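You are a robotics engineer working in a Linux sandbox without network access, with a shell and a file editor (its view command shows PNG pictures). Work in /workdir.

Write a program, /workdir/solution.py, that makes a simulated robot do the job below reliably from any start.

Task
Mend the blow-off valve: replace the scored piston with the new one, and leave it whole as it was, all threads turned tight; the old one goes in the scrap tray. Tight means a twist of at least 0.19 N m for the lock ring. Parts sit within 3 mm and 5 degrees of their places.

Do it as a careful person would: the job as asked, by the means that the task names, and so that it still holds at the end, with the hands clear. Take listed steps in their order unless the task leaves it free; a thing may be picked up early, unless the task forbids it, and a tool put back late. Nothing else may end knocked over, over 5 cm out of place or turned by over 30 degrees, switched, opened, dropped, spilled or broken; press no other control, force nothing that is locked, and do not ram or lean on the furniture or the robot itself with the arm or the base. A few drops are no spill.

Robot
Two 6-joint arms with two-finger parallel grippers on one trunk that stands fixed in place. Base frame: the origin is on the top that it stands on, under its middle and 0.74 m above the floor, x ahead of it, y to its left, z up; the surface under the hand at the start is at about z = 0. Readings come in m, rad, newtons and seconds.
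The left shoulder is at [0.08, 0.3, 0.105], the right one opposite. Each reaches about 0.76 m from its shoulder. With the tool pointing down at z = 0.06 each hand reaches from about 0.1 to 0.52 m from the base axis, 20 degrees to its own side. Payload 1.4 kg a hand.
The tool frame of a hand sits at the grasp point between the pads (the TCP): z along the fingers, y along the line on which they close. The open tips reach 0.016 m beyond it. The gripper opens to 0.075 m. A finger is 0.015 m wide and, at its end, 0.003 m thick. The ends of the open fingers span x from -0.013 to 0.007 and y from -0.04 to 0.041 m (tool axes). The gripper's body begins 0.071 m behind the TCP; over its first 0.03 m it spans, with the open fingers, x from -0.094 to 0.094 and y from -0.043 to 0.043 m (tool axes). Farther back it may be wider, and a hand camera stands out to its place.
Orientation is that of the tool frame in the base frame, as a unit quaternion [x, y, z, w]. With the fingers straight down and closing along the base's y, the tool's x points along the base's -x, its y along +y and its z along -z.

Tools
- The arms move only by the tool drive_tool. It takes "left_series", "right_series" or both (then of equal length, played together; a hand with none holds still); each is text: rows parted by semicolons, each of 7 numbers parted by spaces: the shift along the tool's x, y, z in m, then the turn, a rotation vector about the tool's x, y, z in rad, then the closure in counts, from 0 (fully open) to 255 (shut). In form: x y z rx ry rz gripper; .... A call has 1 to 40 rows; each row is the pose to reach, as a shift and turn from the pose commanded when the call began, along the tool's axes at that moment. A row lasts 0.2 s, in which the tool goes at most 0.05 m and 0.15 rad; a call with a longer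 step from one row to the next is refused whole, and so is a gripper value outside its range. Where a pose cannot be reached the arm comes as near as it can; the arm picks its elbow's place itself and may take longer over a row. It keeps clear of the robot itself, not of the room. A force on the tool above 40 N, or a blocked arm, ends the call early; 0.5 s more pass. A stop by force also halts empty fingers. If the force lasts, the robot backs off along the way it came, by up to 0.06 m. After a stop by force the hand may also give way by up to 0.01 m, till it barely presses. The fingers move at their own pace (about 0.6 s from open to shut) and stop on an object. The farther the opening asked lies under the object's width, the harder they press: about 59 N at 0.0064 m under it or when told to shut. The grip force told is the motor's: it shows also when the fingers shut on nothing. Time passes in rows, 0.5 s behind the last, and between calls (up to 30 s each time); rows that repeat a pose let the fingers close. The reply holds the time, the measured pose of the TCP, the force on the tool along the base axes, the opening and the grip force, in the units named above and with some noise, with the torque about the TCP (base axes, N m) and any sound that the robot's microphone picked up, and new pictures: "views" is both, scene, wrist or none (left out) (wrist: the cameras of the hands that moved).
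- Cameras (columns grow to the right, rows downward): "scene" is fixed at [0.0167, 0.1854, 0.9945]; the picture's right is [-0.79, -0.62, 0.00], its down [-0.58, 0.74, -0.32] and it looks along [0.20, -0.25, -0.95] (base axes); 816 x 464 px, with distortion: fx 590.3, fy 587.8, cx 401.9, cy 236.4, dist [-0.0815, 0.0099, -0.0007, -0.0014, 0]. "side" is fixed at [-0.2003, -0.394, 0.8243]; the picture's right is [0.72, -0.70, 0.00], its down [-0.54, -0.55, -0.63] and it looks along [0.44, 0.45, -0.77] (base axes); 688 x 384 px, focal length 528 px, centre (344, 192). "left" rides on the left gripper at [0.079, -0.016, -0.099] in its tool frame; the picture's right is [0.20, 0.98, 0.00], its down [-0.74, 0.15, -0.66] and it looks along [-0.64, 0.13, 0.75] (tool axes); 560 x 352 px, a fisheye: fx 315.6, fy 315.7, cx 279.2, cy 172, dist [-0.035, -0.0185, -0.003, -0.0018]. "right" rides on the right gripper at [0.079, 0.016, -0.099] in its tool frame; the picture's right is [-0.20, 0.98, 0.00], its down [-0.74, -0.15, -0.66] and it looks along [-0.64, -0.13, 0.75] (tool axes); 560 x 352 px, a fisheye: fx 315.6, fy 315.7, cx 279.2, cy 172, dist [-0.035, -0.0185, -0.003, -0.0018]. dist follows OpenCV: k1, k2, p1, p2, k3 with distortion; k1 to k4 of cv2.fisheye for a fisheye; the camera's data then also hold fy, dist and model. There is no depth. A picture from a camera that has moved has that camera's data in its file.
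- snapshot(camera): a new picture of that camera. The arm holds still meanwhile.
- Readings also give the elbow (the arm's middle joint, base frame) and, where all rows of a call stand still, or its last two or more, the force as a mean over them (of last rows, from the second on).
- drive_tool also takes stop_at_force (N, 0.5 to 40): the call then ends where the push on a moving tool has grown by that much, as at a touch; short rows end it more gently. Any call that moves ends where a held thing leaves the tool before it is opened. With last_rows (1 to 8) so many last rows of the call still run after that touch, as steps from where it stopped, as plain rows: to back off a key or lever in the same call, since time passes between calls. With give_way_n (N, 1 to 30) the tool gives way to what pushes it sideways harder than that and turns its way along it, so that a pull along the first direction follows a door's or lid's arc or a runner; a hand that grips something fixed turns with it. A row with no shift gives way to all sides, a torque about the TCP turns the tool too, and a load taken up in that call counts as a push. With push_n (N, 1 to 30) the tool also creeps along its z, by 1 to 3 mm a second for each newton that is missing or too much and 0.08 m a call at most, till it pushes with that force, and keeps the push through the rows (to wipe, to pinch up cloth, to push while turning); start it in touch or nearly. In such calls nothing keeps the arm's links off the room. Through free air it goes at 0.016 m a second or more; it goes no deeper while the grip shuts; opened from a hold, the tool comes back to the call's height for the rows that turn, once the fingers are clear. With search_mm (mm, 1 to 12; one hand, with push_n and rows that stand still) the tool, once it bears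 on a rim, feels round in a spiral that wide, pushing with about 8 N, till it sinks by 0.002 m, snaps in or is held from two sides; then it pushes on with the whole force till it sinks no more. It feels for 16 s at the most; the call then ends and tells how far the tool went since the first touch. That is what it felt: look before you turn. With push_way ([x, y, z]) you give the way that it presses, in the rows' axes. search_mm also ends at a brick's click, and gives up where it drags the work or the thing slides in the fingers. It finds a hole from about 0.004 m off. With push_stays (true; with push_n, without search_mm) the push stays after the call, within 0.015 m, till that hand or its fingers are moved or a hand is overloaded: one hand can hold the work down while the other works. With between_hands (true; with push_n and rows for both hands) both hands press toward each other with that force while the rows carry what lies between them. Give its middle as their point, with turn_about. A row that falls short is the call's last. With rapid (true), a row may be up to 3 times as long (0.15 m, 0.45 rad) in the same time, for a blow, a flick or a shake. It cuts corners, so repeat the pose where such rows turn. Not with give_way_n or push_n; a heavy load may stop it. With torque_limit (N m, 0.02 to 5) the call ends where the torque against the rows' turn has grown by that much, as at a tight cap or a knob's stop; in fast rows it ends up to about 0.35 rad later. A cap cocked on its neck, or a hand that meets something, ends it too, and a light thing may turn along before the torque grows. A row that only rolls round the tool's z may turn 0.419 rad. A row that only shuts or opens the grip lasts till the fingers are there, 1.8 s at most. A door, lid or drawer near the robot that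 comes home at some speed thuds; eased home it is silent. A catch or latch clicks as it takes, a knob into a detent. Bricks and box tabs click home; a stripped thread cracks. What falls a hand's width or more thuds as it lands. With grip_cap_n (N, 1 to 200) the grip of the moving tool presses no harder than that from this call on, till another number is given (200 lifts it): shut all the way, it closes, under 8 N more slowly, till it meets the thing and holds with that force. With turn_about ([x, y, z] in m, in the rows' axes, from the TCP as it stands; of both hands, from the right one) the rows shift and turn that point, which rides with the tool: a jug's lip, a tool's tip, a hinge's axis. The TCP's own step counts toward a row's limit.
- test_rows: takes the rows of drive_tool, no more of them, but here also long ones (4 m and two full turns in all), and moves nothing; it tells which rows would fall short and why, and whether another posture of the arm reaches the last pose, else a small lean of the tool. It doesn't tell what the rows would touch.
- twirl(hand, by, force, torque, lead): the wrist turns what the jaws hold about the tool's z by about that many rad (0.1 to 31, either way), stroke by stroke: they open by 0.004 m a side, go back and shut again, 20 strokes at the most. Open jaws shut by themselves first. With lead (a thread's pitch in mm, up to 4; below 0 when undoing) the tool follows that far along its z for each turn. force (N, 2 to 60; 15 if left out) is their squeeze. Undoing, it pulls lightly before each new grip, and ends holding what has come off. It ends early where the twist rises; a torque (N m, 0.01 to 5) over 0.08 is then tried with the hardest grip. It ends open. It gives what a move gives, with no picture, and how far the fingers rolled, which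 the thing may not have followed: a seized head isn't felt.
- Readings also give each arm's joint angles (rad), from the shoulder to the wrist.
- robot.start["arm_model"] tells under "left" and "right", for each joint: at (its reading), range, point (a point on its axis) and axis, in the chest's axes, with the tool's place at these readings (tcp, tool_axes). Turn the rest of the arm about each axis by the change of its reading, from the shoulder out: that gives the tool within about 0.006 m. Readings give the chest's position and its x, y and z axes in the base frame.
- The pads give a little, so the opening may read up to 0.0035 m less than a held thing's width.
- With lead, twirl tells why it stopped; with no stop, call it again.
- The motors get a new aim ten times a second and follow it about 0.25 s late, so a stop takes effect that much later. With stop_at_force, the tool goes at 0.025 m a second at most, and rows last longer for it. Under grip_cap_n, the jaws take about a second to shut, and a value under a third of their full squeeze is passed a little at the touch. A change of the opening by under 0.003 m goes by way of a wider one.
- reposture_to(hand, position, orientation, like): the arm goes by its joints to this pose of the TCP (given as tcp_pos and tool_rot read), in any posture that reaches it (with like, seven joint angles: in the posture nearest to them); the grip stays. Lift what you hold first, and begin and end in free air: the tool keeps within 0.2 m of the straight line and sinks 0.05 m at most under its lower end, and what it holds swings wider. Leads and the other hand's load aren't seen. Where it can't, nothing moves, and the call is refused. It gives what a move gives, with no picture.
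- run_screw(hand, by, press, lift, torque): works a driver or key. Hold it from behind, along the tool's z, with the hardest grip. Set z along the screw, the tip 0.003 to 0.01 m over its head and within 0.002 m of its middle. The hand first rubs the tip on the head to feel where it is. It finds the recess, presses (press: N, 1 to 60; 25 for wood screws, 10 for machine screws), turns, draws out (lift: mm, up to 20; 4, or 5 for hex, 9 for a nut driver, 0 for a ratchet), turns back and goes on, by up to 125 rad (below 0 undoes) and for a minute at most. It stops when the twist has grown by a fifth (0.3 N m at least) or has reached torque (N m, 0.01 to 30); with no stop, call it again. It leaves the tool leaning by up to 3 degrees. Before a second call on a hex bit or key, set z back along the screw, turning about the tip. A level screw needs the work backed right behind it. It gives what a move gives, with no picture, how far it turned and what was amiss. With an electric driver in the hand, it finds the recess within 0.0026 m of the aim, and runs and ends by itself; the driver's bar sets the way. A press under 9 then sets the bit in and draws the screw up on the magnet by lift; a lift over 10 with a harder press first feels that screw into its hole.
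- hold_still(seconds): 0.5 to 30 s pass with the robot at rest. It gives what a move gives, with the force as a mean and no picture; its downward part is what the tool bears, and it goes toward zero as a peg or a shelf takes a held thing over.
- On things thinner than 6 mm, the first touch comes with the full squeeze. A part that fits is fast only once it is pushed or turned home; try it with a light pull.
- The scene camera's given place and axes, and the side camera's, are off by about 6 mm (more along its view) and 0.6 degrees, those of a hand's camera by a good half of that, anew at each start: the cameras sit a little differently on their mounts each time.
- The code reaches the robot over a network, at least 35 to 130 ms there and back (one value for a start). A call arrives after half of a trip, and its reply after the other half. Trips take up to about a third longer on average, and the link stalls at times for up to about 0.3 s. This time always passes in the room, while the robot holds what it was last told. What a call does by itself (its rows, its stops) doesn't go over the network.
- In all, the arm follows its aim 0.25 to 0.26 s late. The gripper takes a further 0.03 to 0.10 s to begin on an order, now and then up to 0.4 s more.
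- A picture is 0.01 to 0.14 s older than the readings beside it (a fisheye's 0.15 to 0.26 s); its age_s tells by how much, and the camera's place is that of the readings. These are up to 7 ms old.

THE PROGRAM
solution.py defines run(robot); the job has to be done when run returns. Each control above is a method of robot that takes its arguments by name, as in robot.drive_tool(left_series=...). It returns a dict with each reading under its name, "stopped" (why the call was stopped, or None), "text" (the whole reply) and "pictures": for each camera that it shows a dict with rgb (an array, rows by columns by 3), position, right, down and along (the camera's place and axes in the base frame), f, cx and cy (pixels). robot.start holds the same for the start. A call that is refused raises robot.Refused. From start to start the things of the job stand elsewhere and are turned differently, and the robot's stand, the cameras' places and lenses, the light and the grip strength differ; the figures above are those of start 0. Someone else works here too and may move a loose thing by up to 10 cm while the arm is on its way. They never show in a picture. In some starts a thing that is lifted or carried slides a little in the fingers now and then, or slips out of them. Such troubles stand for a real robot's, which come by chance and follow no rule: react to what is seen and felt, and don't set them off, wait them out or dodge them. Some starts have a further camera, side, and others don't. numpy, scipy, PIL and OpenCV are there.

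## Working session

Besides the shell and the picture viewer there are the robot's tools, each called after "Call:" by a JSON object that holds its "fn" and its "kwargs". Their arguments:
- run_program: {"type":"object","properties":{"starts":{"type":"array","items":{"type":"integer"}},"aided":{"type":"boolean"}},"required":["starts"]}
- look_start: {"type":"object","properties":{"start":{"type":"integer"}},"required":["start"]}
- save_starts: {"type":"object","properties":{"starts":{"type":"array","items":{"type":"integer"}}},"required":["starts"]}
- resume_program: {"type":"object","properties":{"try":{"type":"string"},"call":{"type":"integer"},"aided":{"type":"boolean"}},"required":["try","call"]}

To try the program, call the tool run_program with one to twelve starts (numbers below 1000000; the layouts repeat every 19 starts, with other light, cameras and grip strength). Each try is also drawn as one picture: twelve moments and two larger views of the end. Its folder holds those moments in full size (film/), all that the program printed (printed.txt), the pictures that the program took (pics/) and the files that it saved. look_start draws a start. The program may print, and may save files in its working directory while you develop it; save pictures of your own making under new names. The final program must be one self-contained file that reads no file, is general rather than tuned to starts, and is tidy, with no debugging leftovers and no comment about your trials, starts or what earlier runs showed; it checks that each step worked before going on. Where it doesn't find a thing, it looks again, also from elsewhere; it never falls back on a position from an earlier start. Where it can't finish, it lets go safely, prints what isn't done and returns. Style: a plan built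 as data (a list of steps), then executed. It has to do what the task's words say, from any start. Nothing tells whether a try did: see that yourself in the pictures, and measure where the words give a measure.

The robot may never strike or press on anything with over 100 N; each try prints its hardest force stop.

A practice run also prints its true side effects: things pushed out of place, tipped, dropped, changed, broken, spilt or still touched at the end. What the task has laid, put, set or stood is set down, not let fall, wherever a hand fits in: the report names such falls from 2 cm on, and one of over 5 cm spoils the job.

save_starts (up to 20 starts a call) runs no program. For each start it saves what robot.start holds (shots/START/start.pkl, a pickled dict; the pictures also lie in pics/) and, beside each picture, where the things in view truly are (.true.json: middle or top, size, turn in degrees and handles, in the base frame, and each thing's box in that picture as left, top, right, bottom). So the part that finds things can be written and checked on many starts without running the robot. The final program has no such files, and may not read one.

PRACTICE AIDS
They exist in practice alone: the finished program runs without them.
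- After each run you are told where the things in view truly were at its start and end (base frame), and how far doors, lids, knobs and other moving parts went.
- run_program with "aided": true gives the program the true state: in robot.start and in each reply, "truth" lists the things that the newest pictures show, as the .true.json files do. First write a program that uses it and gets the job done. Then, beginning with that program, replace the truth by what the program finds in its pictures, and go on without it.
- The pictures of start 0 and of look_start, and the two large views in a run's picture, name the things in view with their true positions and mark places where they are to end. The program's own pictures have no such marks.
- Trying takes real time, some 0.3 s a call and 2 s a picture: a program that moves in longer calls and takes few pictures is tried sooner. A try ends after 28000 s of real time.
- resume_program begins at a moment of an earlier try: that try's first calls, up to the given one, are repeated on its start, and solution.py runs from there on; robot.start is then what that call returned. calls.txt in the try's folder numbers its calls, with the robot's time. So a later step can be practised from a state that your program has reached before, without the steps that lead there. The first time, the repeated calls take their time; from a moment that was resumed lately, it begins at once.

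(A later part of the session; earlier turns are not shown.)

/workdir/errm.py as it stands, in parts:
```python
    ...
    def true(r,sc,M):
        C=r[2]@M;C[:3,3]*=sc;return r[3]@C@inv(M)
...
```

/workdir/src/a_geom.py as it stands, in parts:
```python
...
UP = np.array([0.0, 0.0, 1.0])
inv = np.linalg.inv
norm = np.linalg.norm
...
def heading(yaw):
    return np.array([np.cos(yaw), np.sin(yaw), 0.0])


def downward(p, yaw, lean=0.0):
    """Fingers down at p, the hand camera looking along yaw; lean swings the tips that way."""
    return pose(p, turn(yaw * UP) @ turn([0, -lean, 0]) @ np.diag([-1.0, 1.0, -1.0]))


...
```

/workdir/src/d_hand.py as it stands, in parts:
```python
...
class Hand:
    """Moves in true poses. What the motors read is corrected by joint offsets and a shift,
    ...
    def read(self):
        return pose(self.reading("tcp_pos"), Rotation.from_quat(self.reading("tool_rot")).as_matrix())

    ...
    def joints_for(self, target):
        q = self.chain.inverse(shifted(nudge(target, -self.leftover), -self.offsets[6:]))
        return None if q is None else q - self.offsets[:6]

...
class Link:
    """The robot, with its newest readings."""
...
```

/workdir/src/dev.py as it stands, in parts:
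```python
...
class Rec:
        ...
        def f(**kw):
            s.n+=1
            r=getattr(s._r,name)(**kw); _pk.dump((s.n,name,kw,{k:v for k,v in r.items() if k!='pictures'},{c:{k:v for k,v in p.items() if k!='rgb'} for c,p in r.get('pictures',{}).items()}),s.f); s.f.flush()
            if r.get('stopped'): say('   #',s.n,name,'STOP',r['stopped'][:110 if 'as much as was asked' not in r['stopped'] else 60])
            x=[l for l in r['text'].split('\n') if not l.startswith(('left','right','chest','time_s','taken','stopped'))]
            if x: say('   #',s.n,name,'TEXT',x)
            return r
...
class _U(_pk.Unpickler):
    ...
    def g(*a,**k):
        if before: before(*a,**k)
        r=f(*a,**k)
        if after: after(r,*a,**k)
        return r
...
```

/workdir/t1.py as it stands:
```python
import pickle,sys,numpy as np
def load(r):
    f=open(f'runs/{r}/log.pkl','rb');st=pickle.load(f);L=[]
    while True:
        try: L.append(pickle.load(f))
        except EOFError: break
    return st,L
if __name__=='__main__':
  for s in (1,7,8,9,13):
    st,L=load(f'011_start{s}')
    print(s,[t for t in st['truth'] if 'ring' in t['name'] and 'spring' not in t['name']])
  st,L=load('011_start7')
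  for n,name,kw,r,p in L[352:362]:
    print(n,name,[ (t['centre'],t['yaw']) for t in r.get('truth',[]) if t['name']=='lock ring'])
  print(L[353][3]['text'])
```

```bash
cd /workdir && cat runs/012_start7/out.txt | cut -c1-170
```

```text
start yaw 46.6 ring -92.0 0.063 Tz -0.04 F [-0.2, 0.9, 0.6] p [315.5 130.8  71. ] w 0.057 26.3 q6 1.265
 +80 yaw -32.5 ring -171.0 0.062 Tz 0.05 F [-1.0, 1.4, -0.4] p [314.2 132.8  71.3] w 0.057 26.1 q6 0.009
 +5 yaw -37.7 ring -177.0 0.062 Tz 0.15 F [-6.5, 6.4, -0.8] p [313.9 132.6  71.2] w 0.057 26.4 q6 -0.07
 +5 yaw -42.5 ring 178.0 0.062 Tz 0.1 F [-1.0, 1.9, -0.1] p [314.1 133.1  71.3] w 0.057 26.2 q6 -0.145
 +5 yaw -47.5 ring 173.0 0.062 Tz 0.06 F [1.0, 0.8, 0.1] p [314.2 133.1  71.3] w 0.057 26.3 q6 -0.222
 +5 yaw -52.2 ring 169.0 0.062 Tz 0.1 F [1.0, 0.4, 0.1] p [314.3 133.3  71.2] w 0.057 25.7 q6 -0.291
 +5 yaw -57.1 ring 164.0 0.062 Tz 0.2 F [0.6, 1.3, 0.4] p [314.3 133.4  71.3] w 0.057 26.2 q6 -0.367
 +5 yaw -61.5 ring 160.0 0.062 Tz 0.26 F [1.4, -0.6, 0.5] p [314.3 133.5  71.2] w 0.057 25.9 q6 -0.435
 +5 yaw -66.1 ring 155.0 0.062 Tz 0.23 F [0.8, 0.2, 0.0] p [314.4 133.5  71.2] w 0.057 26.0 q6 -0.504
 +5 yaw -70.4 ring 151.0 0.062 Tz 0.28 F [0.9, -1.2, 0.1] p [314.4 133.6  71.1] w 0.057 26.1 q6 -0.572
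 +5 yaw -75.3 ring 146.0 0.062 Tz 0.34 F [2.0, -1.4, 1.5] p [314.4 133.8  71. ] w 0.057 25.4 q6 -0.648
 +5 yaw -79.8 ring 142.0 0.062 Tz 0.51 F [0.4, 0.0, -0.9] p [314.5 133.9  70.9] w 0.057 26.2 q6 -0.717
 +5 yaw -85.0 ring 142.0 0.062 Tz 0.46 F [2.2, 0.0, -0.1] p [314.8 132.   70.9] w 0.057 25.9 q6 -0.796
 +5 yaw -90.8 ring 142.0 0.062 Tz 0.41 F [1.0, -1.6, 1.1] p [314.7 132.4  70.8] w 0.0564 23.2 q6 -0.892
 +5 yaw -93.6 ring 142.0 0.062 Tz 0.6 F [2.1, -2.3, 0.7] p [314.8 131.4  70.6] w 0.0561 21.4 q6 -0.939
 +5 yaw -98.8 ring 142.0 0.062 Tz 0.68 F [0.0, -3.1, 0.3] p [314.2 129.4  70.6] w 0.0566 23.8 q6 -1.019
 -4 yaw -98.5 ring 142.0 0.062 Tz 0.09 F [-1.6, 1.4, -0.3] p [314.3 129.6  70.6] w 0.0566 23.5 q6 -1.014
 -4 yaw -96.6 ring 142.0 0.062 Tz -0.25 F [-0.9, 1.1, 0.8] p [314.9 129.6  70.8] w 0.0563 22.5 q6 -0.983
 -4 yaw -93.9 ring 144.0 0.062 Tz -0.34 F [-2.1, 2.0, 0.5] p [315.2 130.   70.7] w 0.0563 22.3 q6 -0.939
 -4 yaw -90.0 ring 147.0 0.062 Tz -0.4 F [-1.3, 1.0, 0.0] p [315.4 130.   70.9] w 0.0563 21.9 q6 -0.876
 -4 yaw -86.2 ring 151.0 0.062 Tz -0.35 F [-1.0, 0.5, -1.4] p [315.9 130.2  71. ] w 0.0561 21.8 q6 -0.817
 -4 yaw -81.9 ring 155.0 0.062 Tz -0.34 F [0.6, 1.4, 0.9] p [316.1 130.2  71. ] w 0.0561 22.0 q6 -0.749
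 -4 yaw -77.2 ring 159.0 0.062 Tz -0.22 F [-0.4, 0.7, -0.1] p [316.3 130.1  70.9] w 0.0561 21.9 q6 -0.675
 -4 yaw -73.1 ring 163.0 0.062 Tz -0.17 F [1.2, -0.9, 1.2] p [316.7 130.   70.9] w 0.0561 21.8 q6 -0.611
 -4 yaw -68.6 ring 168.0 0.062 Tz -0.13 F [0.3, -0.3, 0.1] p [317.  130.2  70.9] w 0.0561 22.0 q6 -0.541
 -4 yaw -64.3 ring 172.0 0.062 Tz -0.07 F [-1.6, 1.0, -0.4] p [317.2 130.2  71. ] w 0.0561 21.9 q6 -0.476
 -4 yaw -60.0 ring 177.0 0.062 Tz -0.07 F [-1.7, 0.8, -0.6] p [317.2 130.   71.1] w 0.0561 22.0 q6 -0.408
 -4 yaw -56.2 ring -180.0 0.062 Tz -0.08 F [-0.6, 1.6, 1.6] p [317.6 129.9  71.4] w 0.0561 21.6 q6 -0.351
 -4 yaw -52.1 ring -176.0 0.062 Tz -0.15 F [3.3, -2.9, 0.3] p [317.9 129.6  71.6] w 0.0561 21.9 q6 -0.286
 -4 yaw -48.3 ring -172.0 0.062 Tz -0.03 F [-0.4, 1.2, 0.2] p [318.1 130.   71.4] w 0.0561 21.6 q6 -0.229
grip 40
 +0 yaw -48.3 ring -172.0 0.062 Tz -0.07 F [1.2, 0.7, 0.4] p [318.  129.9  71.4] w 0.056 41.4 q6 -0.229
 +4 yaw -50.6 ring -174.0 0.062 Tz 0.08 F [0.1, 0.6, -0.5] p [317.5 129.3  71.3] w 0.056 41.5 q6 -0.264
 +4 yaw -54.3 ring -177.0 0.062 Tz 0.1 F [0.9, -0.2, -0.4] p [317.5 129.3  71.2] w 0.056 41.9 q6 -0.319
 +4 yaw -58.3 ring 178.0 0.062 Tz 0.13 F [2.5, -1.2, 1.4] p [317.4 129.7  71.2] w 0.056 41.7 q6 -0.382
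 +4 yaw -62.4 ring 174.0 0.062 Tz 0.05 F [0.6, -0.4, 0.5] p [316.8 129.1  71.4] w 0.056 41.7 q6 -0.442
 +4 yaw -66.5 ring 170.0 0.062 Tz 0.12 F [1.1, -1.4, 1.1] p [316.8 129.5  71.3] w 0.056 41.1 q6 -0.508
 +4 yaw -70.2 ring 166.0 0.062 Tz 0.17 F [1.0, -1.3, 0.8] p [316.5 129.5  71.2] w 0.056 42.1 q6 -0.565
 +4 yaw -73.7 ring 163.0 0.062 Tz 0.21 F [0.1, 0.0, 0.3] p [316.2 129.2  71. ] w 0.056 41.6 q6 -0.62
 +4 yaw -77.4 ring 159.0 0.062 Tz 0.24 F [0.0, -2.0, 0.5] p [315.9 129.1  71. ] w 0.056 41.9 q6 -0.674
 +4 yaw -80.9 ring 156.0 0.062 Tz 0.27 F [0.9, -1.3, 0.0] p [315.7 129.3  70.9] w 0.056 41.3 q6 -0.731
 +4 yaw -84.7 ring 152.0 0.062 Tz 0.39 F [0.7, -1.4, -0.2] p [315.2 129.7  70.8] w 0.056 41.6 q6 -0.792
 +4 yaw -88.5 ring 148.0 0.062 Tz 0.4 F [-0.8, -1.9, -0.1] p [315.  129.9  70.7] w 0.056 40.8 q6 -0.852
 +4 yaw -91.9 ring 145.0 0.062 Tz 0.42 F [0.8, -2.0, 1.3] p [314.7 130.   70.6] w 0.056 41.1 q6 -0.908
 +4 yaw -95.2 ring 142.0 0.062 Tz 0.65 F [1.4, -3.2, 1.2] p [314.4 129.5  70.5] w 0.056 41.5 q6 -0.96
 +4 yaw -96.9 ring 142.0 0.062 Tz 0.97 F [1.4, -2.4, 0.1] p [314.3 128.9  70.6] w 0.0561 41.4 q6 -0.99
 +4 yaw -100.7 ring 142.0 0.062 Tz 0.92 F [0.4, -3.5, 0.0] p [313.6 127.7  70.5] w 0.0561 42.3 q6 -1.051
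 +4 yaw -107.6 ring 142.0 0.062 Tz 0.53 F [-0.6, -3.2, 0.7] p [312.2 126.   70.2] w 0.0549 35.0 q6 -1.159
 -4 yaw -107.3 ring 142.0 0.062 Tz -0.04 F [-3.2, 0.2, -0.7] p [312.2 125.9  70.2] w 0.0549 35.3 q6 -1.154
 -4 yaw -105.0 ring 142.0 0.062 Tz -0.23 F [-1.6, 0.7, -0.4] p [312.4 124.9  70.4] w 0.0545 33.0 q6 -1.112
 -4 yaw -101.9 ring 142.0 0.062 Tz -0.4 F [0.6, -1.6, -0.1] p [312.7 123.5  70.5] w 0.0539 30.0 q6 -1.061
 -4 yaw -98.2 ring 146.0 0.062 Tz -0.38 F [-1.9, 0.5, -0.1] p [313.5 123.2  70.6] w 0.0539 29.8 q6 -0.998
 -4 yaw -94.3 ring 149.0 0.062 Tz -0.39 F [-1.3, -0.8, 0.3] p [314.1 122.6  70.5] w 0.0538 29.9 q6 -0.937
 -4 yaw -89.8 ring 153.0 0.062 Tz -0.33 F [-2.7, -1.6, 0.0] p [315.  122.7  70.9] w 0.0538 29.7 q6 -0.867
 -4 yaw -85.6 ring 158.0 0.062 Tz -0.31 F [-1.5, -0.5, 0.1] p [315.9 122.5  70.9] w 0.0539 29.8 q6 -0.801
 -4 yaw -81.2 ring 162.0 0.062 Tz -0.21 F [-1.0, -0.3, -0.2] p [316.8 122.6  71.1] w 0.0538 29.5 q6 -0.733
 -4 yaw -77.3 ring 166.0 0.062 Tz -0.19 F [0.1, -1.2, 0.3] p [317.4 122.6  71.1] w 0.0538 30.2 q6 -0.672
 -4 yaw -72.4 ring 171.0 0.062 Tz -0.12 F [0.2, 0.0, 0.0] p [318.7 122.7  71.1] w 0.0538 29.4 q6 -0.597
 -4 yaw -68.0 ring 175.0 0.062 Tz -0.07 F [-1.0, -0.5, 0.3] p [319.5 122.8  71.1] w 0.0538 29.4 q6 -0.529
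 -4 yaw -64.4 ring 179.0 0.062 Tz -0.08 F [0.9, 0.1, 0.9] p [320.2 122.8  71. ] w 0.0538 29.8 q6 -0.473
 -4 yaw -60.1 ring -177.0 0.062 Tz -0.13 F [-0.7, 0.4, -0.4] p [321.1 123.4  71. ] w 0.0538 29.9 q6 -0.408
 -4 yaw -56.5 ring -173.0 0.062 Tz -0.1 F [-0.8, 1.2, 0.0] p [321.7 123.5  71.2] w 0.0538 29.6 q6 -0.351
grip max
 +0 yaw -56.3 ring -173.0 0.062 Tz -0.12 F [0.7, -0.8, 0.0] p [321.7 123.5  71.2] w 0.0536 52.1 q6 -0.351
 +4 yaw -58.6 ring -175.0 0.062 Tz 0.07 F [1.0, -0.5, 0.1] p [321.3 122.9  71.1] w 0.0536 52.0 q6 -0.382
 +4 yaw -62.3 ring -179.0 0.062 Tz 0.18 F [3.2, -4.9, 0.3] p [321.  123.   71.2] w 0.0536 52.0 q6 -0.442
 +4 yaw -66.2 ring 177.0 0.062 Tz 0.12 F [-0.4, -1.5, 0.0] p [320.  123.   71.1] w 0.0536 52.6 q6 -0.501
 +4 yaw -70.6 ring 173.0 0.062 Tz 0.09 F [2.5, -2.7, 1.6] p [319.2 122.8  71.1] w 0.0536 51.5 q6 -0.569
 +4 yaw -74.3 ring 169.0 0.062 Tz 0.12 F [0.9, -1.5, 0.3] p [318.5 122.3  71.2] w 0.0536 52.0 q6 -0.625
 +4 yaw -78.3 ring 165.0 0.062 Tz 0.22 F [1.3, -3.3, 1.0] p [317.6 122.   70.8] w 0.0536 51.4 q6 -0.686
 +4 yaw -81.6 ring 162.0 0.062 Tz 0.22 F [0.3, -2.5, 1.0] p [316.8 122.2  70.9] w 0.0535 51.8 q6 -0.738
 +4 yaw -85.6 ring 158.0 0.062 Tz 0.22 F [0.9, -3.1, 0.9] p [316.  122.1  70.7] w 0.0535 51.0 q6 -0.799
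 +4 yaw -89.1 ring 155.0 0.062 Tz 0.27 F [0.1, -2.6, 1.5] p [315.3 122.   70.5] w 0.0535 51.0 q6 -0.859
 +4 yaw -92.8 ring 151.0 0.062 Tz 0.31 F [-0.4, -1.9, 1.4] p [314.2 122.1  70.4] w 0.0533 50.9 q6 -0.915
 +4 yaw -96.8 ring 148.0 0.062 Tz 0.45 F [0.7, -3.3, 1.4] p [313.5 121.8  70.3] w 0.0533 49.5 q6 -0.979
 +4 yaw -101.0 ring 144.0 0.062 Tz 0.41 F [2.3, -4.0, 1.6] p [312.8 122.1  70.3] w 0.0533 50.2 q6 -1.049
 +4 yaw -103.8 ring 142.0 0.062 Tz 0.49 F [0.4, -3.5, 0.9] p [312.1 121.8  70.2] w 0.0531 49.3 q6 -1.093
 +4 yaw -112.1 ring 144.0 0.062 Tz 0.02 F [-1.6, -5.1, 0.6] p [308.  117.7  69.9] w 0.0476 51.9 q6 -1.218
   # 76 drive_tool STOP stopped in row 3 (left hand): the held thing left the tool; the commanded pose is now the measured one
 +4 yaw -117.0 ring 158.0 0.062 Tz -0.01 F [-0.4, 0.3, -0.4] p [300.6 100.8  69.3] w 0.0 40.7 q6 -1.29
 +4 yaw -120.6 ring 158.0 0.062 Tz 0.1 F [1.2, -1.9, 1.2] p [302.3 103.   68.9] w 0.0 41.5 q6 -1.351
 +4 yaw -124.9 ring 158.0 0.062 Tz -0.05 F [-4.7, 4.1, -2.3] p [301.5 102.9  68.6] w 0.0 40.6 q6 -1.424
 +4 yaw -128.6 ring 158.0 0.062 Tz 0.03 F [1.5, -2.0, -0.1] p [301.8 102.8  68.4] w 0.0 41.1 q6 -1.489
 -4 yaw -125.2 ring 158.0 0.062 Tz -0.03 F [-3.6, 1.3, -1.2] p [301.3 104.1  69.1] w 0.0 40.9 q6 -1.431
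 -4 yaw -121.4 ring 158.0 0.062 Tz -0.04 F [-0.9, -0.2, -0.2] p [301.  104.1  69.2] w 0.0 41.2 q6 -1.363
 -4 yaw -117.6 ring 158.0 0.062 Tz 0.0 F [-6.8, 4.3, -2.7] p [301.5 104.1  69.4] w 0.0 40.7 q6 -1.3
 -4 yaw -113.4 ring 158.0 0.062 Tz -0.02 F [-1.3, 0.9, -1.0] p [301.7 103.6  69.6] w 0.0 40.8 q6 -1.23
 -4 yaw -109.5 ring 158.0 0.062 Tz -0.02 F [-2.8, 0.3, -1.6] p [301.6 103.4  69.7] w 0.0 41.2 q6 -1.164
 -4 yaw -105.6 ring 158.0 0.062 Tz -0.03 F [-1.6, 1.5, -0.6] p [301.9 103.1  69.9] w 0.0 40.2 q6 -1.1
 -4 yaw -101.3 ring 158.0 0.062 Tz -0.04 F [-2.6, 0.7, -0.4] p [302.3 102.9  70.1] w 0.0 41.6 q6 -1.03
 -4 yaw -97.6 ring 158.0 0.062 Tz -0.09 F [-1.9, -0.3, 0.2] p [302.5 102.7  70.1] w 0.0 40.9 q6 -0.967
 -4 yaw -93.6 ring 158.0 0.062 Tz -0.02 F [-2.2, 0.0, 0.0] p [302.9 102.3  70. ] w 0.0 41.3 q6 -0.904
 -4 yaw -89.5 ring 158.0 0.062 Tz -0.05 F [-1.7, 0.3, -1.1] p [302.6 102.1  70.2] w 0.0 40.5 q6 -0.838
 -4 yaw -85.7 ring 158.0 0.062 Tz -0.01 F [-2.8, 1.2, -0.7] p [303.1 101.8  70.2] w 0.0 41.0 q6 -0.777
 -4 yaw -81.8 ring 158.0 0.062 Tz -0.09 F [-2.6, 0.5, -1.0] p [303.1 101.5  70.2] w 0.0 40.5 q6 -0.714
 -4 yaw -77.6 ring 158.0 0.062 Tz -0.04 F [-1.7, 1.0, -0.5] p [303.4 101.2  70.2] w 0.0 41.2 q6 -0.648
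 -4 yaw -73.9 ring 158.0 0.062 Tz -0.06 F [-1.1, -1.0, -0.1] p [303.9 100.8  70.2] w 0.0 40.8 q6 -0.592
 -4 yaw -69.6 ring 158.0 0.062 Tz -0.03 F [-2.9, 0.2, -0.4] p [303.5 100.7  70.3] w 0.0 41.2 q6 -0.524
 -4 yaw -65.8 ring 158.0 0.062 Tz -0.02 F [-1.7, 0.0, 0.2] p [303.9 100.5  70.4] w 0.0 40.5 q6 -0.464
```

```bash
cd /workdir && cat > ev.py <<'E'
"true events in a run: things that move unheld, or in the hand"
import pickle,sys,glob,numpy as np
from scipy.spatial.transform import Rotation
from t1 import load
np.set_printoptions(precision=1,suppress=True,linewidth=200)
def events(run):
    st,L=load(run);last={t['name']:(0,t) for t in st.get('truth',[]) if 'centre' in t};rel={}
    for n,name,kw,r,p in L:
        for t in r.get('truth',[]):
            if 'centre' not in t: continue
            k=t['name'];c=np.array(t['centre']);heldby=None
            for h in 'left','right':
                if r[h+'_finger_force']>4 and r[h+'_width']>0.005 and np.linalg.norm(c-r[h+'_tcp_pos'])<0.045 and abs(r[h+'_width']-{'lock ring':.057,'valve dome':.0365,'spring seat':.0273,'piston spring':.0244,'new piston':.0113,'scored piston':.0113}.get(k,1))<.006: heldby=h
            if heldby:
                R=Rotation.from_quat(r[heldby+'_tool_rot']);q=R.inv().apply(c-r[heldby+'_tcp_pos'])*1e3
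                if k in rel and (abs(q[2]-rel[k][0][2])>2.5 or abs(t['tilt']-rel[k][1])>3): print('  ',run,n,'t%.0f'%r['time_s'],'in hand',k,rel[k],'->',q,t['tilt'],'z',c[2])
                rel[k]=(q,t['tilt'])
            else:
                was=rel.pop(k,None)
                if k in last:
                    d=np.linalg.norm(c-last[k][1]['centre'])
                    if d>0.004 or abs(t['tilt']-last[k][1]['tilt'])>4: print('  ',run,last[k][0],n,'t%.0f'%r['time_s'],'DROP' if was else 'MOVED',k,last[k][1]['centre'],last[k][1]['tilt'],'->',t['centre'],t['tilt'],'| tcp',r['left_tcp_pos'],r['right_tcp_pos'])
            last[k]=(n,t)
        if r.get('stopped'): print('  ',run,n,'STOP',r['stopped'][:80])
if __name__=='__main__':
  for a in sys.argv[1:]:
    for d in sorted(glob.glob('runs/'+a)): events(d[5:])
E
python3 ev.py '011_*' '010_*' | cut -c1-220
```

```text
Traceback (most recent call last):
  File "/workdir/ev.py", line 27, in <module>
    for d in sorted(glob.glob('runs/'+a)): events(d[5:])
                                           ~~~~~~^^^^^^^
  File "/workdir/ev.py", line 13, in events
    if r[h+'_finger_force']>4 and r[h+'_width']>0.005 and np.linalg.norm(c-r[h+'_tcp_pos'])<0.045 and abs(r[h+'_width']-{'lock ring':.057,'valve dome':.0365,'spring seat':.0273,'piston spring':.0244,'new piston':.0113,'scored piston':.0113}.get(k,1))<.006: heldby=h
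       ~^^^^^^^^^^^^^^^^^^^
KeyError: 'left_finger_force'
```

```bash
cd /workdir && sed -i "s/    for n,name,kw,r,p in L:/    for n,name,kw,r,p in L:\n        r=st={**st,'stopped':None,**r}/" ev.py && python3 ev.py '011_*' '010_*' | cut -c1-220
```

```text
   011_start0 21 t48 in hand lock ring (array([ 0.5,  3.5, 11.3]), 0) -> [-2.3 -0.9  7.9] 0 z 0.063
   011_start0 29 t67 in hand lock ring (array([ 0.3,  3.2, 11.2]), 0) -> [-2.3 -0.9  8.5] 0 z 0.063
   011_start0 37 t86 in hand lock ring (array([ 0.5,  3.6, 12.4]), 0) -> [-2.3 -0.9  8.7] 0 z 0.064
   011_start0 45 t105 in hand lock ring (array([ 1.3,  3.7, 11.6]), 0) -> [-1.1 -1.2  7.8] 0 z 0.065
   011_start0 61 t142 in hand lock ring (array([ 0.7,  3.6, 11.6]), 0) -> [-1.7 -1.   8.1] 0 z 0.066
   011_start0 69 t160 in hand lock ring (array([ 1.2,  3.7, 11.5]), 0) -> [-1.9 -1.1  8.1] 1 z 0.067
   011_start0 73 t172 in hand lock ring (array([-2.3, -1.4,  8.8]), 1) -> [-1.6  3.7 11.7] 0 z 0.048
   011_start0 111 t234 in hand spring seat (array([-3.4,  3.7, 13.7]), 0) -> [-4.6  3.8 16.9] 2 z 0.044
   011_start0 129 t265 in hand piston spring (array([-3.4,  2.5, 13.1]), 0) -> [-1.  -0.1 10.6] 1 z 0.059
   011_start0 239 t451 in hand piston spring (array([-3.4,  2. , 40.5]), 0) -> [-2.7  2.1 33.2] 0 z 0.072
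   011_start1 84 t188 in hand lock ring (array([-14.2,  21.7,  14.2]), 1) -> [ 2.2  6.5 11.3] 2 z 0.051
   011_start1 155 t308 in hand scored piston (array([18.6, 24.2, 23.9]), 1) -> [24.6 24.7 27.2] 1 z 0.068
   011_start1 157 158 t312 DROP scored piston [0.15, -0.108, 0.035] 2 -> [0.15, -0.107, 0.031] 1 | tcp [0.1299, -0.1358, 0.0612] [0.1472, -0.5251, 0.1564]
   011_start1 234 t420 in hand spring seat (array([27. , 12. , 17.7]), 1) -> [18.2 23.5 14.9] 1 z 0.111
   011_start1 301 t519 in hand lock ring (array([19.7, 23.9,  8.9]), 0) -> [ 31.8 -12.1  12.5] 0 z 0.066
   011_start1 358 STOP stopped in row 28 (left hand): the held thing left the tool; the commanded pose 
   011_start10 31 t73 in hand lock ring (array([10.9, -2. ,  6.7]), 0) -> [-5.6  5.   9.5] 0 z 0.063
   011_start10 60 t135 in hand lock ring (array([ 9.6, -2.3,  7.2]), 0) -> [-6.6  4.9  9.7] 0 z 0.065
   011_start10 84 t189 in hand lock ring (array([-5.9,  4.8,  9.9]), 1) -> [12.2 10.1  7.3] 1 z 0.049
   011_start10 137 t274 in hand piston spring (array([ 4. ,  8.4, 11.1]), 0) -> [ 5.1  9.8 30.5] 2 z 0.092
   011_start10 141 t281 in hand piston spring (array([ 9.6, 13.3, 32.1]), 2) -> [10.4 12.6 29.6] 0 z 0.016
   011_start10 156 t310 in hand scored piston (array([ 4.7,  7.6, 22.2]), 1) -> [  9.8 -10.4  26.1] 2 z 0.064
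   011_start13 23 t53 in hand lock ring (array([ 9.7, -8.5, 11.7]), 0) -> [0.1 7.  7.2] 0 z 0.063
   011_start13 31 t71 in hand lock ring (array([ 9.1, -8.4, 12. ]), 0) -> [-3.3  7.3  8.4] 0 z 0.063
   011_start13 39 t89 in hand lock ring (array([ 9.5, -8.8, 13.2]), 0) -> [-2.5  7.2  8.3] 0 z 0.064
   011_start13 47 t107 in hand lock ring (array([ 9.7, -8.5, 12.2]), 0) -> [-2.4  7.3  7.4] 0 z 0.065
   011_start13 55 t126 in hand lock ring (array([ 8.6, -8.8, 12. ]), 0) -> [-3.3  7.2  8.1] 0 z 0.065
   011_start13 65 t146 in hand lock ring (array([ 8.2, -8.7, 13.1]), 0) -> [-2.7  7.1  8.2] 0 z 0.066
   011_start13 73 t164 in hand lock ring (array([ 8. , -8.6, 12.4]), 0) -> [-3.2  7.3  6.9] 0 z 0.068
   011_start13 153 t290 in hand scored piston (array([ 9.3,  3.8, 22.6]), 1) -> [-2.7 12.8 25.3] 1 z 0.069
   011_start13 227 t394 in hand piston spring (array([ 9.6,  4.3, 41.4]), 0) -> [ 8.5  4.4 33.3] 0 z 0.072
   011_start13 291 t482 in hand lock ring (array([8.3, 5.5, 8.7]), 0) -> [10.2 -8.5 12.6] 0 z 0.066
   011_start13 300 t501 in hand lock ring (array([-2.2,  7. ,  9.2]), 0) -> [ 9.9 -8.7 12.8] 0 z 0.066
   011_start13 309 t521 in hand lock ring (array([-3.7,  7.4,  8.8]), 0) -> [ 9.2 -8.7 12.9] 0 z 0.065
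   011_start13 316 t539 in hand lock ring (array([-2. ,  7.1,  9.3]), 0) -> [10.6 -9.1 13.5] 0 z 0.064
   011_start13 325 t561 in hand lock ring (array([-2.8,  7.2,  9.7]), 0) -> [10.1 -8.5 12.7] 0 z 0.064
   011_start13 332 t579 in hand lock ring (array([-2.6,  7. ,  7.8]), 0) -> [10.2 -8.6 12.3] 0 z 0.063
   011_start13 339 t598 in hand lock ring (array([-3.5,  7.3,  8.7]), 0) -> [10.2 -8.6 13.6] 0 z 0.062
   011_start13 346 STOP stopped in row 23 (left hand): the held thing left the tool; the commanded pose 
   011_start3 175 176 t374 MOVED new piston [0.3, 0.238, 0.027] 0 -> [0.225, 0.211, 0.027] 0 | tcp [0.2998, 0.2358, 0.0769] [0.1364, -0.5318, 0.1526]
   011_start7 112 t235 in hand spring seat (array([-2., -3., 13.]), 0) -> [-3.8 -4.2 15.5] 1 z 0.045
   011_start7 225 t406 in hand piston spring (array([-4.3, -1.9, 39.3]), 0) -> [-4.7 -2.3 32.4] 0 z 0.072
   011_start7 372 STOP stopped in row 4 (left hand): the torque grew by the amount asked; the commanded
   011_start8 23 t53 in hand lock ring (array([6.9, 4.8, 7.4]), 0) -> [-3.1  4.8 10.5] 0 z 0.063
   011_start8 31 t71 in hand lock ring (array([6.3, 4.5, 7.1]), 0) -> [-4.1  5.  11.3] 0 z 0.063
   011_start8 39 t89 in hand lock ring (array([6.2, 4.5, 7.1]), 0) -> [-4.1  4.6 10.3] 0 z 0.064
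   011_start8 47 t107 in hand lock ring (array([7. , 4.7, 7.6]), 0) -> [-3.9  4.7 11. ] 0 z 0.065
   011_start8 55 t125 in hand lock ring (array([7.1, 4.8, 6.7]), 0) -> [-3.6  4.7 10.7] 0 z 0.065
   011_start8 63 t143 in hand lock ring (array([6. , 4.5, 8.1]), 0) -> [-3.9  5.  11.4] 0 z 0.066
   011_start8 71 t162 in hand lock ring (array([5.1, 4.5, 7.9]), 0) -> [-4.1  4.8 11.3] 0 z 0.067
   011_start8 129 t261 in hand piston spring (array([-0.8,  8.5, 14.4]), 0) -> [ 1.7 12.1 17.1] 1 z 0.051
   011_start8 147 t290 in hand scored piston (array([ 0.6,  9.3, 22.7]), 0) -> [-6.2  6.1 29.2] 1 z 0.067
   011_start8 190 t352 in hand piston spring (array([ 2.7, 13.6, 14.5]), 0) -> [ 0.1  8.6 11.2] 0 z 0.118
   011_start8 216 t388 in hand piston spring (array([ 0.8, 10.1, 40.5]), 0) -> [ 0.6  9.9 33.4] 1 z 0.072
   011_start8 283 t492 in hand lock ring (array([-4.4,  5. , 13.5]), 0) -> [7.9 4.8 9.1] 0 z 0.066
   011_start8 292 t511 in hand lock ring (array([-4.3,  4.9, 12.2]), 0) -> [6.7 4.4 8.7] 0 z 0.065
   011_start8 299 t529 in hand lock ring (array([-3.4,  4.7, 12.6]), 0) -> [7.8 4.8 9.1] 0 z 0.064
   011_start8 306 t545 in hand lock ring (array([-4.9,  4.7, 12.4]), 0) -> [2.7 7.9 8.2] 0 z 0.064
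   011_start8 306 STOP stopped in row 23 (left hand): the torque grew by the amount asked; the commande
   011_start9 185 t370 in hand new piston (array([-3.9, -9.1, 22. ]), 1) -> [-13.7   7.6  19.8] 10 z 0.101
   011_start9 187 t372 in hand new piston (array([-13.7,   7.6,  19.8]), 10) -> [-13.3   7.3  20.5] 6 z 0.095
   011_start9 257 t486 in hand piston spring (array([-0.9, -0.2, 39.3]), 0) -> [ 0.7 -0.5 31.9] 0 z 0.072
   011_start9 386 STOP stopped in row 18 (right hand): the held thing left the tool; the commanded pose
```

```bash
cd /workdir && sed -n '/== 5/,/== 6/p' runs/011_start10/out.txt | cut -c1-200; sed -n '/== 7/,$p' runs/011_start3/out.txt | cut -c1-200 | head -40
```

```text
== 5 lay_aside spring real 471 cpu 13
-- take_off spring left
#128 20 t261 l [ -0.6   0.3 127. ] tilt [0.1 0.1] roll 0 F [-1.7, 0.5, -1.0] Tz -0.01 w 49.0 0.0
#129 1 t262 l [  0.3  -0.2 128.2] tilt [ 0.1 -0.1] roll 0 F [-0.7, -0.4, 0.5] Tz 0.01 w 47.4 0.1
      fit valve 0.81 [ 0.3 -0.7  0.1 -0.1  0.1  0. ] at 
#131 9 t265 l [ 0.8 -0.4 84.2] tilt [-0.2 -0.2] roll -0 F [0.3, 0.3, -0.2] Tz -0.03 w 47.4 0.1
      fit valve 0.80 [-0.4 -0.5 -0.4 -0.1 -0.  -0.2] at 
#133 6 t267 l [-0.2  0.4 83.4] tilt [0.1 0.1] roll 0 F [-5.8, 5.4, -1.5] Tz -0.03 w 47.4 0.1
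      fit valve 0.80 [ 0.1  0.  -0.2  0.1 -0.1 -0. ] at 
-- grip spring
#135 1 {'grip_cap_n': 15} t270 l [-0.1  0.1 84.1] tilt [-0.  0.] roll -0 F [-5.4, 5.2, -0.2] Tz -0.03 w 23.4 16.3
      truth piston spring [315  80  72] y-90 t0
      fit spring 0.83 [ 0.1 -0.   0.5  0.1  0.  -0. ] at [-0.1 -0.  28.6]
      fit valve 0.79 [-0.7  0.2  0.1  0.   0.1 -0.1] at 
-- lift_off spring
#137 10 t274 l [  0.2   0.1 123.4] tilt [-0.   0.1] roll 0 F [1.8, -1.0, -0.3] Tz -0.01 w 23.0 13.3 part [ 0.2  0.1 94.8]
      truth piston spring [315  81  92] y-87 t2
      fit spring 0.38 [-0.4  0.2 -0.4  0.1  0.5  0. ] at [-0.6  0.2 27.7]
      fit valve 0.81 [ 0.2 -0.3  0.4  0.  -0.1  0.2] at 
-- set_down
#139 21 t279 l [-127.1  -89.4   68. ] tilt [ 0.3 -0.4] roll 0 F [1.1, -1.1, -1.3] Tz 0.08 w 23.0 12.8 part [-126.4  -90.1   40.3]
      truth piston spring [188  -8  35] y-114 t2
      fit spring 0.37 [-0.9  0.3  0.2  0.3 -0.7 -0. ] at [-1.   0.3 28.3]
#141 6 t281 l [-126.1  -90.1   46.4] tilt [ 0.4 -0.1] roll 0 F [-0.5, 0.5, 5.6] Tz 0.02 w 23.0 13.4 part [-125.3  -91.    18.1]
-- touch_down
#142 6 t282 l [-126.5  -90.2   46.3] tilt [ 0.6 -0.2] roll 0 F [0.8, -3.0, 6.2] Tz 0.0 w 23.0 13.3 part [-125.5  -91.1   18. ]
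#143 2 t284 l [-127.7  -88.3   47.2] tilt [0.3 0.8] roll -0 F [-2.0, 7.2, -1.9] Tz 0.0 w 23.0 13.7 part [-126.9  -88.8   18.8]
-- release
#144 1 t284 l [-127.3  -88.6   47.2] tilt [0.3 0.6] roll -0 F [-0.5, 2.1, -0.9] Tz -0.05 w 46.1 0.0 part [-126.5  -89.2   18.8]
#145 6 t286 l [-127.2  -88.2   98.6] tilt [0.  0.2] roll -0 F [1.5, -3.9, 0.8] Tz 0.02 w 46.1 0.0
      fit spring 0.80 [ -0.5   1.3 -14.7  -0.8   0.1   0. ] at [184.1  -7.6   4.2]
      colour spring 0.94 0.00
      found spring [184.1  -7.6   4.2]
      truth piston spring [187  -6  16] y-114 t0
kept 146 
== 6 scrap scored piston real 532 cpu 15
== 7 put_on new piston real 603 cpu 17
-- pick_up new piston
-- park
#172 40 t364 r [-180.3 -562.8  155.2] tilt [0.4 0.1] roll -0 F [0.3, -1.1, 0.3] Tz -0.05 w 33.0 0.2
#173 23 t370 l [-34.9 211.4 108.9] tilt [-0.2 -0. ] roll -0 F [-1.3, -0.5, -0.8] Tz -0.02 w 46.5 0.0
#174 1 t371 l [-34.9 211.4 108.8] tilt [-0.2 -0. ] roll -0 F [0.7, 0.0, 0.1] Tz -0.03 w 34.6 0.0
      fit scored piston 0.78 [ 1.2  3.4 -2.3  0.6 -0.5  0. ] at [312.5 250.6  -2.6]
      colour new piston 0.93 0.00
      found new piston [312.5 250.6  -2.6]
      truth new piston [300 238  27] y-85 t0
#176 9 t374 l [-14.3 212.2  76.1] tilt [-0.1 -0. ] roll -1 F [-0.2, 0.0, -0.9] Tz 0.03 w 34.6 0.1
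      fit scored piston 0.00 [ 0.  0.  0. -0.  0.  0.] at [312.5 250.6  -2.6]
      colour new piston 0.00 0.00
      found new piston None
      truth new piston [225 211  27] y-88 t0
Traceback (most recent call last):
  File "solution.py", line 1224, in run
    try: f(robot)
         ~^^^^^^^
  File "solution.py", line 1229, in run
    play(fresh(robot))
    ~~~~^^^^^^^^^^^^^^
  File "solution.py", line 1218, in play
    getattr(job,name)(*args)
    ~~~~~~~~~~~~~~~~~^^^^^^^
  File "solution.py", line 1112, in put_on
    self.pick_up(part)
    ~~~~~~~~~~~~^^^^^^
  File "solution.py", line 1191, in g
    r=f(*a,**k)
  File "solution.py", line 1089, in pick_up
    raise Trouble(f"the {part.name} is gone")
<run_path>.Trouble: the new piston is gone
```

```bash
cd /workdir && for s in 0 1 3 7 8 9 10 13; do echo "== $s"; grep -E "^ +fit (spring|lock|dome|scored|spring seat)" runs/011_start$s/out.txt | python3 -c "
import sys,re,collections
d=collections.defaultdict(list)
for l in sys.stdin:
    m=re.match(r' +fit (.*?) (\d\.\d\d) \[(.*?)\] at \[(.*?)\]',l);g=list(map(float,m[3].split()));a=list(map(float,m[4].split()))
    if abs(a[0])<15 and abs(a[1])<15: d[m[1]].append('%s(%.0f,%.0f,%.0f)'%(m[2][1:],a[0],a[2],g[4]))
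for k,v in d.items(): print(' ',k,' '.join(v))
"; done
```

```text
== 0
  lock ring .70(0,19,-0) .75(1,19,0) .79(0,18,0) .76(0,18,0) .75(0,18,0) .76(0,18,0) .65(1,18,0) .53(1,18,1)
  dome .77(-1,32,0) .78(-1,32,0) .78(-1,33,0) .78(-1,33,0) .76(-1,33,0) .76(-1,33,0) .76(-1,33,0) .78(-1,33,0) .76(-1,33,0)
  spring seat .86(0,20,-0) .86(0,20,-1) .86(-0,20,-1) .86(1,19,-1) .86(1,19,-1) .77(2,19,-1) .86(1,19,-1)
  spring .76(-1,28,-0) .79(-0,28,0) .83(-0,28,0) .85(-1,28,-0) .81(-0,28,0) .82(-0,28,0) .82(-0,28,0) .83(-0,28,0) .81(-0,28,0) .83(-0,28,0) .82(-1,28,0) .80(-1,28,-0)
  scored piston .52(0,49,-0) .79(-0,49,-1) .82(-0,49,-1) .80(-0,48,-1) .82(-0,48,-1) .80(0,48,-1) .76(0,48,-1) .79(-0,48,-1) .53(-1,50,0)
== 1
  lock ring .79(-2,20,-1) .77(-2,20,-1) .79(1,18,1) .77(0,18,1) .76(0,18,1) .77(0,18,1) .71(1,18,1) .70(1,18,1) .75(1,18,1) .54(1,17,2) .50(0,17,1) .51(-0,19,1) .53(-0,19,1) .51(0,20,1) .50(1,20,2) .49(0,19,1) .48(-0,20,1) .11(0,21,0)
  dome .75(-2,35,0) .79(-2,35,0) .76(-2,36,0) .78(0,33,1) .79(0,33,1) .80(0,33,1) .78(0,33,1) .78(0,33,1) .76(0,33,1)
  spring seat .86(0,21,-1) .86(0,20,-1) .86(0,21,-1) .86(0,21,-1) .86(0,21,-1) .83(0,21,-1) .83(0,21,-0) .85(0,21,-1)
  spring .83(-1,28,0) .82(-0,28,0) .80(-0,28,0) .81(-0,28,0) .84(1,27,1) .80(-2,29,-1) .81(-2,29,-1) .84(0,27,0) .84(0,27,0) .84(0,27,0) .83(-0,28,0)
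  scored piston .56(0,49,-1) .79(-0,49,-1) .82(-0,49,-1) .80(-1,49,-1) .84(-1,49,-1) .81(-1,49,-1) .79(-1,49,-1) .81(-1,49,-1) .82(-1,48,-1) .81(-1,48,-1) .81(-1,48,-1) .60(-2,51,-0)
== 3
  lock ring .75(0,18,0) .71(0,18,0)
  dome .75(-1,34,-0) .74(-1,34,-0) .77(-1,34,-0)
  spring seat .84(-1,19,-1) .85(-1,19,-1) .85(-1,20,-1)
  spring .81(1,30,0) .75(1,30,0) .82(1,30,0)
  scored piston .60(-1,50,-1) .72(-1,50,-1) .84(-1,50,-1)
== 7
  lock ring .77(-0,19,-0) .73(-0,19,-0) .71(-0,19,-0) .77(-0,19,-0) .75(-0,19,-0) .76(-0,19,-0) .76(-0,19,-0) .65(0,18,1) .66(-0,19,0) .65(0,19,0) .56(0,19,1) .57(0,19,1) .55(0,20,1) .54(-0,19,1) .52(-0,18,0) .52(-1,18,0) .49(-2,17,-0) .51(-1,20,1) .28(-2,20,-0) .31(0,19,1) .48(4,18,0)
  dome .81(-1,34,0) .81(-1,34,0) .77(-2,34,0) .78(0,32,0) .78(0,32,-0) .78(0,33,-0) .76(0,33,-0) .78(0,33,-0) .79(0,32,-0) .78(0,32,-0) .79(0,33,0)
  spring seat .86(0,21,-1) .86(0,21,-1) .86(0,21,-1) .86(-1,19,-1) .86(-1,19,-1) .85(-1,19,-1) .86(-1,19,-1)
  spring .82(-1,29,-0) .82(-1,28,0) .85(-1,28,0) .86(1,28,0) .81(1,28,0) .81(1,28,0) .81(1,28,0) .82(1,28,0) .83(1,28,-0)
  scored piston .55(-1,50,-1) .77(-0,49,-1) .82(-0,49,-1) .80(-0,48,-1) .83(0,48,-1) .80(0,48,-1) .81(0,48,-1) .82(-0,48,-1) .62(-2,51,-1)
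== 8
  lock ring .73(-1,18,-1) .72(-1,18,-1) .62(-0,18,0) .70(-0,18,0) .70(-0,18,0) .71(-0,18,0) .71(-0,18,0) .61(-0,18,1) .50(0,18,2) .45(-0,18,2) .52(1,20,1) .48(0,19,0) .50(2,18,0) .48(0,18,-0)
  dome .74(-2,35,0) .80(-2,35,0) .76(-2,35,0) .77(1,32,0) .74(1,32,0) .76(1,32,0) .78(1,32,0) .78(1,32,0)
  spring seat .85(-0,20,-0) .84(0,20,-0) .86(-0,20,-0) .86(0,20,-1) .85(0,20,-0) .85(0,20,-0) .86(0,20,-1)
  spring .84(-0,30,-0) .81(-0,30,0) .82(-0,30,0) .84(-0,28,-0) .81(0,28,-0) .81(0,28,-0) .83(0,28,-0) .83(-0,28,-0)
  scored piston .49(2,49,-0) .81(1,49,-1) .82(1,49,-1) .83(-0,50,-1) .82(-0,50,-1) .81(-0,50,-1) .78(-0,50,-1) .55(-2,52,0)
== 9
  lock ring .70(0,19,0) .71(0,19,0) .66(0,19,0) .69(-0,19,-0) .70(-0,19,-0) .69(-0,19,-0) .56(0,19,1) .59(0,19,1) .49(0,19,1) .53(0,19,1) .52(0,18,1) .50(-2,18,-0) .49(-1,20,0) .50(-0,19,1) .51(-0,18,1) .14(-0,19,-1) .13(-0,19,0)
  dome .84(-2,35,-0) .79(-2,35,-0) .71(-2,34,-0) .80(1,33,-0) .78(1,33,-0) .78(1,33,-0) .78(1,33,-0) .78(1,33,-0) .77(1,33,-0) .78(1,33,0) .78(1,33,-0) .78(1,33,-0)
  spring seat .86(2,19,-1) .85(2,19,-1) .84(1,19,-1) .84(-1,19,-1) .81(-1,19,-1) .82(-1,19,-1) .83(-1,19,-1) .85(-1,19,-1) .86(-1,20,-1)
  spring .85(-1,30,-0) .82(-1,30,0) .82(-1,30,0) .85(1,28,-0) .83(2,28,0) .85(2,28,0) .85(1,28,0) .85(1,28,0) .85(1,28,-0)
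  scored piston .55(-3,52,-1) .81(-0,49,-1) .84(-0,49,-1) .82(-1,48,-1) .78(-1,49,-0) .78(-1,49,-1) .79(-1,49,-0) .65(-1,49,-1) .72(-1,49,-1) .79(-1,49,-1) .61(-2,51,-0)
== 10
  lock ring .79(-0,18,-0) .79(2,18,-0)
  dome .76(-0,34,-0) .76(-0,34,-0) .77(-0,35,-0)
  spring seat .85(2,21,-1) .86(2,21,-1) .86(2,21,-1)
  spring .83(-0,29,0) .38(-1,28,0) .37(-1,28,-1)
  scored piston .54(-2,51,-2) .82(1,49,-1) .81(1,49,-1)
== 13
  lock ring .76(-1,18,-0) .73(-1,18,-0) .70(-0,19,1) .74(-0,19,0) .74(-0,19,0) .73(-0,19,0) .72(-0,19,0) .67(0,19,1) .66(0,19,0) .49(0,19,2) .47(-0,18,2) .48(0,19,2) .51(-0,19,1) .47(1,19,1) .47(1,19,1) .46(1,18,2) .46(0,19,2) .16(0,19,-1)
  dome .78(-1,34,0) .77(-1,34,0) .79(-1,34,0) .80(1,33,-0) .79(1,33,-0) .78(1,33,-0) .77(1,33,-0) .77(1,33,-0) .76(1,33,-0) .78(1,33,-0)
  spring seat .85(-1,21,-0) .84(-1,21,-1) .86(-1,22,-1) .86(-0,20,-1) .84(-0,20,-1) .84(-0,20,-1) .86(-0,20,-1)
  spring .82(-1,29,0) .83(-1,28,0) .83(-1,29,0) .83(0,28,0) .83(1,28,0) .83(1,28,1) .84(1,28,0) .84(0,28,1)
  scored piston .49(2,49,-0) .74(1,49,-1) .82(0,49,-1) .74(1,49,-1) .79(1,49,-1) .77(1,49,-1) .79(1,48,-1) .77(1,48,-1) .56(-0,51,0)
```

```bash
cd /workdir && cat > t2.py <<'E'
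exec(open('ov.py').read())
st=pickle.load(open('shots/10/start.pkl','rb'))
class R: start=st
L=Link(R);h=Hand(L,'left')
print(h.chain.low,h.chain.high,h.chain.rest);print(h.chain.points,h.chain.axes)
for roll in (0,0.9,1.5,1.8):
  print('roll',roll)
  for z in (0.02,0.05,0.08,0.11,0.155,0.18):
    row=[]
    for r in (0.08,0.098,0.12,0.14,0.16,0.2,0.3,0.36,0.4,0.44,0.48,0.52):
        T=downward(h.base+r*heading(-0.6)+z*UP,-0.6+roll);q=h.joints_for(T)
        if q is None: row.append('  none  ');continue
        s=np.minimum(q-h.chain.low,h.chain.high-q);row.append('%5.2f(%d)'%(s.min(),s.argmin()))
    print(z,' '.join(row))
E
python3 t2.py
python3 - <<'E'
import json,glob
for n in range(19):
    t=json.load(open(glob.glob(f'/workdir/shots/{n}/pics/*scene.true.json')[0]))
    t=t if isinstance(t,list) else t.get('things',t)
    d={x['name']:x.get('centre') for x in t}
    print(n,d.get('lock ring'),d.get('new piston'))
E
```

```text
[-2.58 -1.54  0.03 -1.54  0.03 -2.06] [3.02 2.06 3.05 1.54 3.11 2.06] [0.01 0.45 1.31 1.4  1.57 0.01]
[[0.06 0.3  0.06]
 [0.08 0.3  0.1 ]
 [0.19 0.3  0.34]
 [0.45 0.3  0.35]
 [0.49 0.3  0.28]
 [0.44 0.3  0.24]] [[ 0.    0.   -1.  ]
 [ 0.01  1.    0.  ]
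 [ 0.01  1.    0.  ]
 [ 0.01  1.    0.  ]
 [ 1.   -0.01 -0.02]
 [ 0.02  0.    1.  ]]
roll 0
0.02  0.41(2)  0.46(2)  0.52(2)  0.58(2)  0.63(3)  0.65(3)  0.58(3)  0.48(3)  0.37(3)  0.21(3)   none     none  
0.05  0.34(3)  0.39(3)  0.44(3)  0.47(3)  0.50(3)  0.52(3)  0.47(3)  0.37(3)  0.26(3)  0.09(3)   none     none  
0.08  0.22(3)  0.26(3)  0.31(3)  0.34(3)  0.37(3)  0.40(3)  0.36(3)  0.26(3)  0.15(3) -0.09(3)   none     none  
0.11  0.10(3)  0.14(3)  0.19(3)  0.22(3)  0.24(3)  0.27(3)  0.24(3)  0.14(3)  0.01(3)   none     none     none  
0.155 -0.06(3) -0.02(3)  0.02(3)  0.04(3)  0.07(3)  0.10(3)  0.06(3) -0.06(3) -0.30(3)   none     none     none  
0.18 -0.15(3) -0.11(3) -0.08(3) -0.05(3) -0.03(3) -0.00(3) -0.05(3) -0.20(3)   none     none     none     none  
roll 0.9
0.02  0.39(2)  0.43(2)  0.48(2)  0.54(2)  0.60(2)  0.65(3)  0.60(3)  0.51(3)  0.42(3)  0.29(3)  0.02(3)   none  
0.05  0.31(3)  0.36(3)  0.41(3)  0.45(3)  0.48(3)  0.52(3)  0.49(3)  0.40(3)  0.31(3)  0.17(3)   none     none  
0.08  0.19(3)  0.23(3)  0.28(3)  0.32(3)  0.35(3)  0.39(3)  0.37(3)  0.29(3)  0.19(3)  0.03(3)   none     none  
0.11  0.07(3)  0.12(3)  0.16(3)  0.20(3)  0.23(3)  0.27(3)  0.25(3)  0.17(3)  0.07(3) -0.15(3)   none     none  
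0.155 -0.09(3) -0.05(3) -0.01(3)  0.03(3)  0.05(3)  0.09(3)  0.07(3) -0.02(3) -0.17(3)   none     none     none  
0.18 -0.17(3) -0.13(3) -0.10(3) -0.07(3) -0.04(3) -0.01(3) -0.03(3) -0.15(3) -0.45(3)   none     none     none  
roll 1.5
0.02  0.35(2)  0.38(2)  0.43(2)  0.48(2)  0.53(2)  0.64(3)  0.62(3)  0.55(3)  0.47(3)  0.37(3)  0.21(3)   none  
0.05  0.24(3)  0.30(3)  0.36(3)  0.41(3)  0.45(3)  0.50(3)  0.51(3)  0.44(3)  0.37(3)  0.26(3)  0.08(3)   none  
0.08  0.13(3)  0.18(3)  0.24(3)  0.28(3)  0.32(3)  0.37(3)  0.39(3)  0.33(3)  0.25(3)  0.14(3) -0.11(3)   none  
0.11  0.02(3)  0.07(3)  0.12(3)  0.16(3)  0.20(3)  0.25(3)  0.27(3)  0.21(3)  0.13(3)  0.00(3)   none     none  
0.155 -0.13(3) -0.09(3) -0.05(3) -0.01(3)  0.02(3)  0.07(3)  0.09(3)  0.03(3) -0.07(3) -0.32(3)   none     none  
0.18 -0.21(3) -0.18(3) -0.13(3) -0.10(3) -0.07(3) -0.03(3) -0.01(3) -0.09(3) -0.21(3)   none     none     none  
roll 1.8
0.02  0.32(3)  0.36(2)  0.40(2)  0.44(2)  0.49(2)  0.48(5)  0.41(5)  0.38(5)  0.37(5)  0.36(5)  0.27(3) -0.06(3)
0.05  0.20(3)  0.26(3)  0.33(3)  0.38(3)  0.42(3)  0.48(5)  0.41(5)  0.38(5)  0.37(5)  0.30(3)  0.15(3)   none  
0.08  0.09(3)  0.14(3)  0.20(3)  0.25(3)  0.29(3)  0.36(3)  0.39(3)  0.35(3)  0.28(3)  0.18(3)  0.01(3)   none  
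0.11 -0.02(3)  0.03(3)  0.09(3)  0.13(3)  0.17(3)  0.23(3)  0.28(3)  0.23(3)  0.16(3)  0.06(3) -0.20(3)   none  
0.155 -0.16(3) -0.12(3) -0.07(3) -0.03(3)  0.00(3)  0.06(3)  0.10(3)  0.05(3) -0.03(3) -0.19(3)   none     none  
0.18 -0.24(3) -0.20(3) -0.16(3) -0.12(3) -0.09(3) -0.04(3) -0.00(3) -0.06(3) -0.16(3)   none     none     none  
0 [0.215, -0.02, 0.062] [0.289, 0.124, 0.027]
1 [0.165, 0.08, 0.062] [0.161, 0.202, 0.027]
2 [0.215, -0.02, 0.062] [0.199, 0.097, 0.027]
3 [0.315, 0.03, 0.062] [0.3, 0.238, 0.027]
4 [0.265, 0.03, 0.062] [0.23, 0.165, 0.027]
5 [0.265, 0.13, 0.062] [0.143, 0.118, 0.027]
6 [0.215, 0.03, 0.062] [0.149, 0.136, 0.027]
7 [0.315, 0.13, 0.062] [0.408, 0.214, 0.027]
8 [0.265, 0.08, 0.062] [0.363, 0.029, 0.027]
9 [0.315, -0.07, 0.062] [0.328, 0.117, 0.027]
10 [0.315, 0.08, 0.062] [0.14, 0.243, 0.027]
11 [0.315, 0.08, 0.062] [0.12, 0.151, 0.027]
12 [0.315, 0.03, 0.062] [0.401, 0.213, 0.027]
13 [0.215, 0.08, 0.062] [0.102, -0.018, 0.027]
14 [0.265, -0.02, 0.062] [0.182, 0.112, 0.027]
15 [0.215, 0.08, 0.062] [0.158, 0.195, 0.027]
16 [0.315, -0.07, 0.062] [0.333, 0.179, 0.027]
17 [0.315, 0.08, 0.062] [0.22, 0.021, 0.027]
18 [0.215, 0.13, 0.062] [0.261, 0.246, 0.027]
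```

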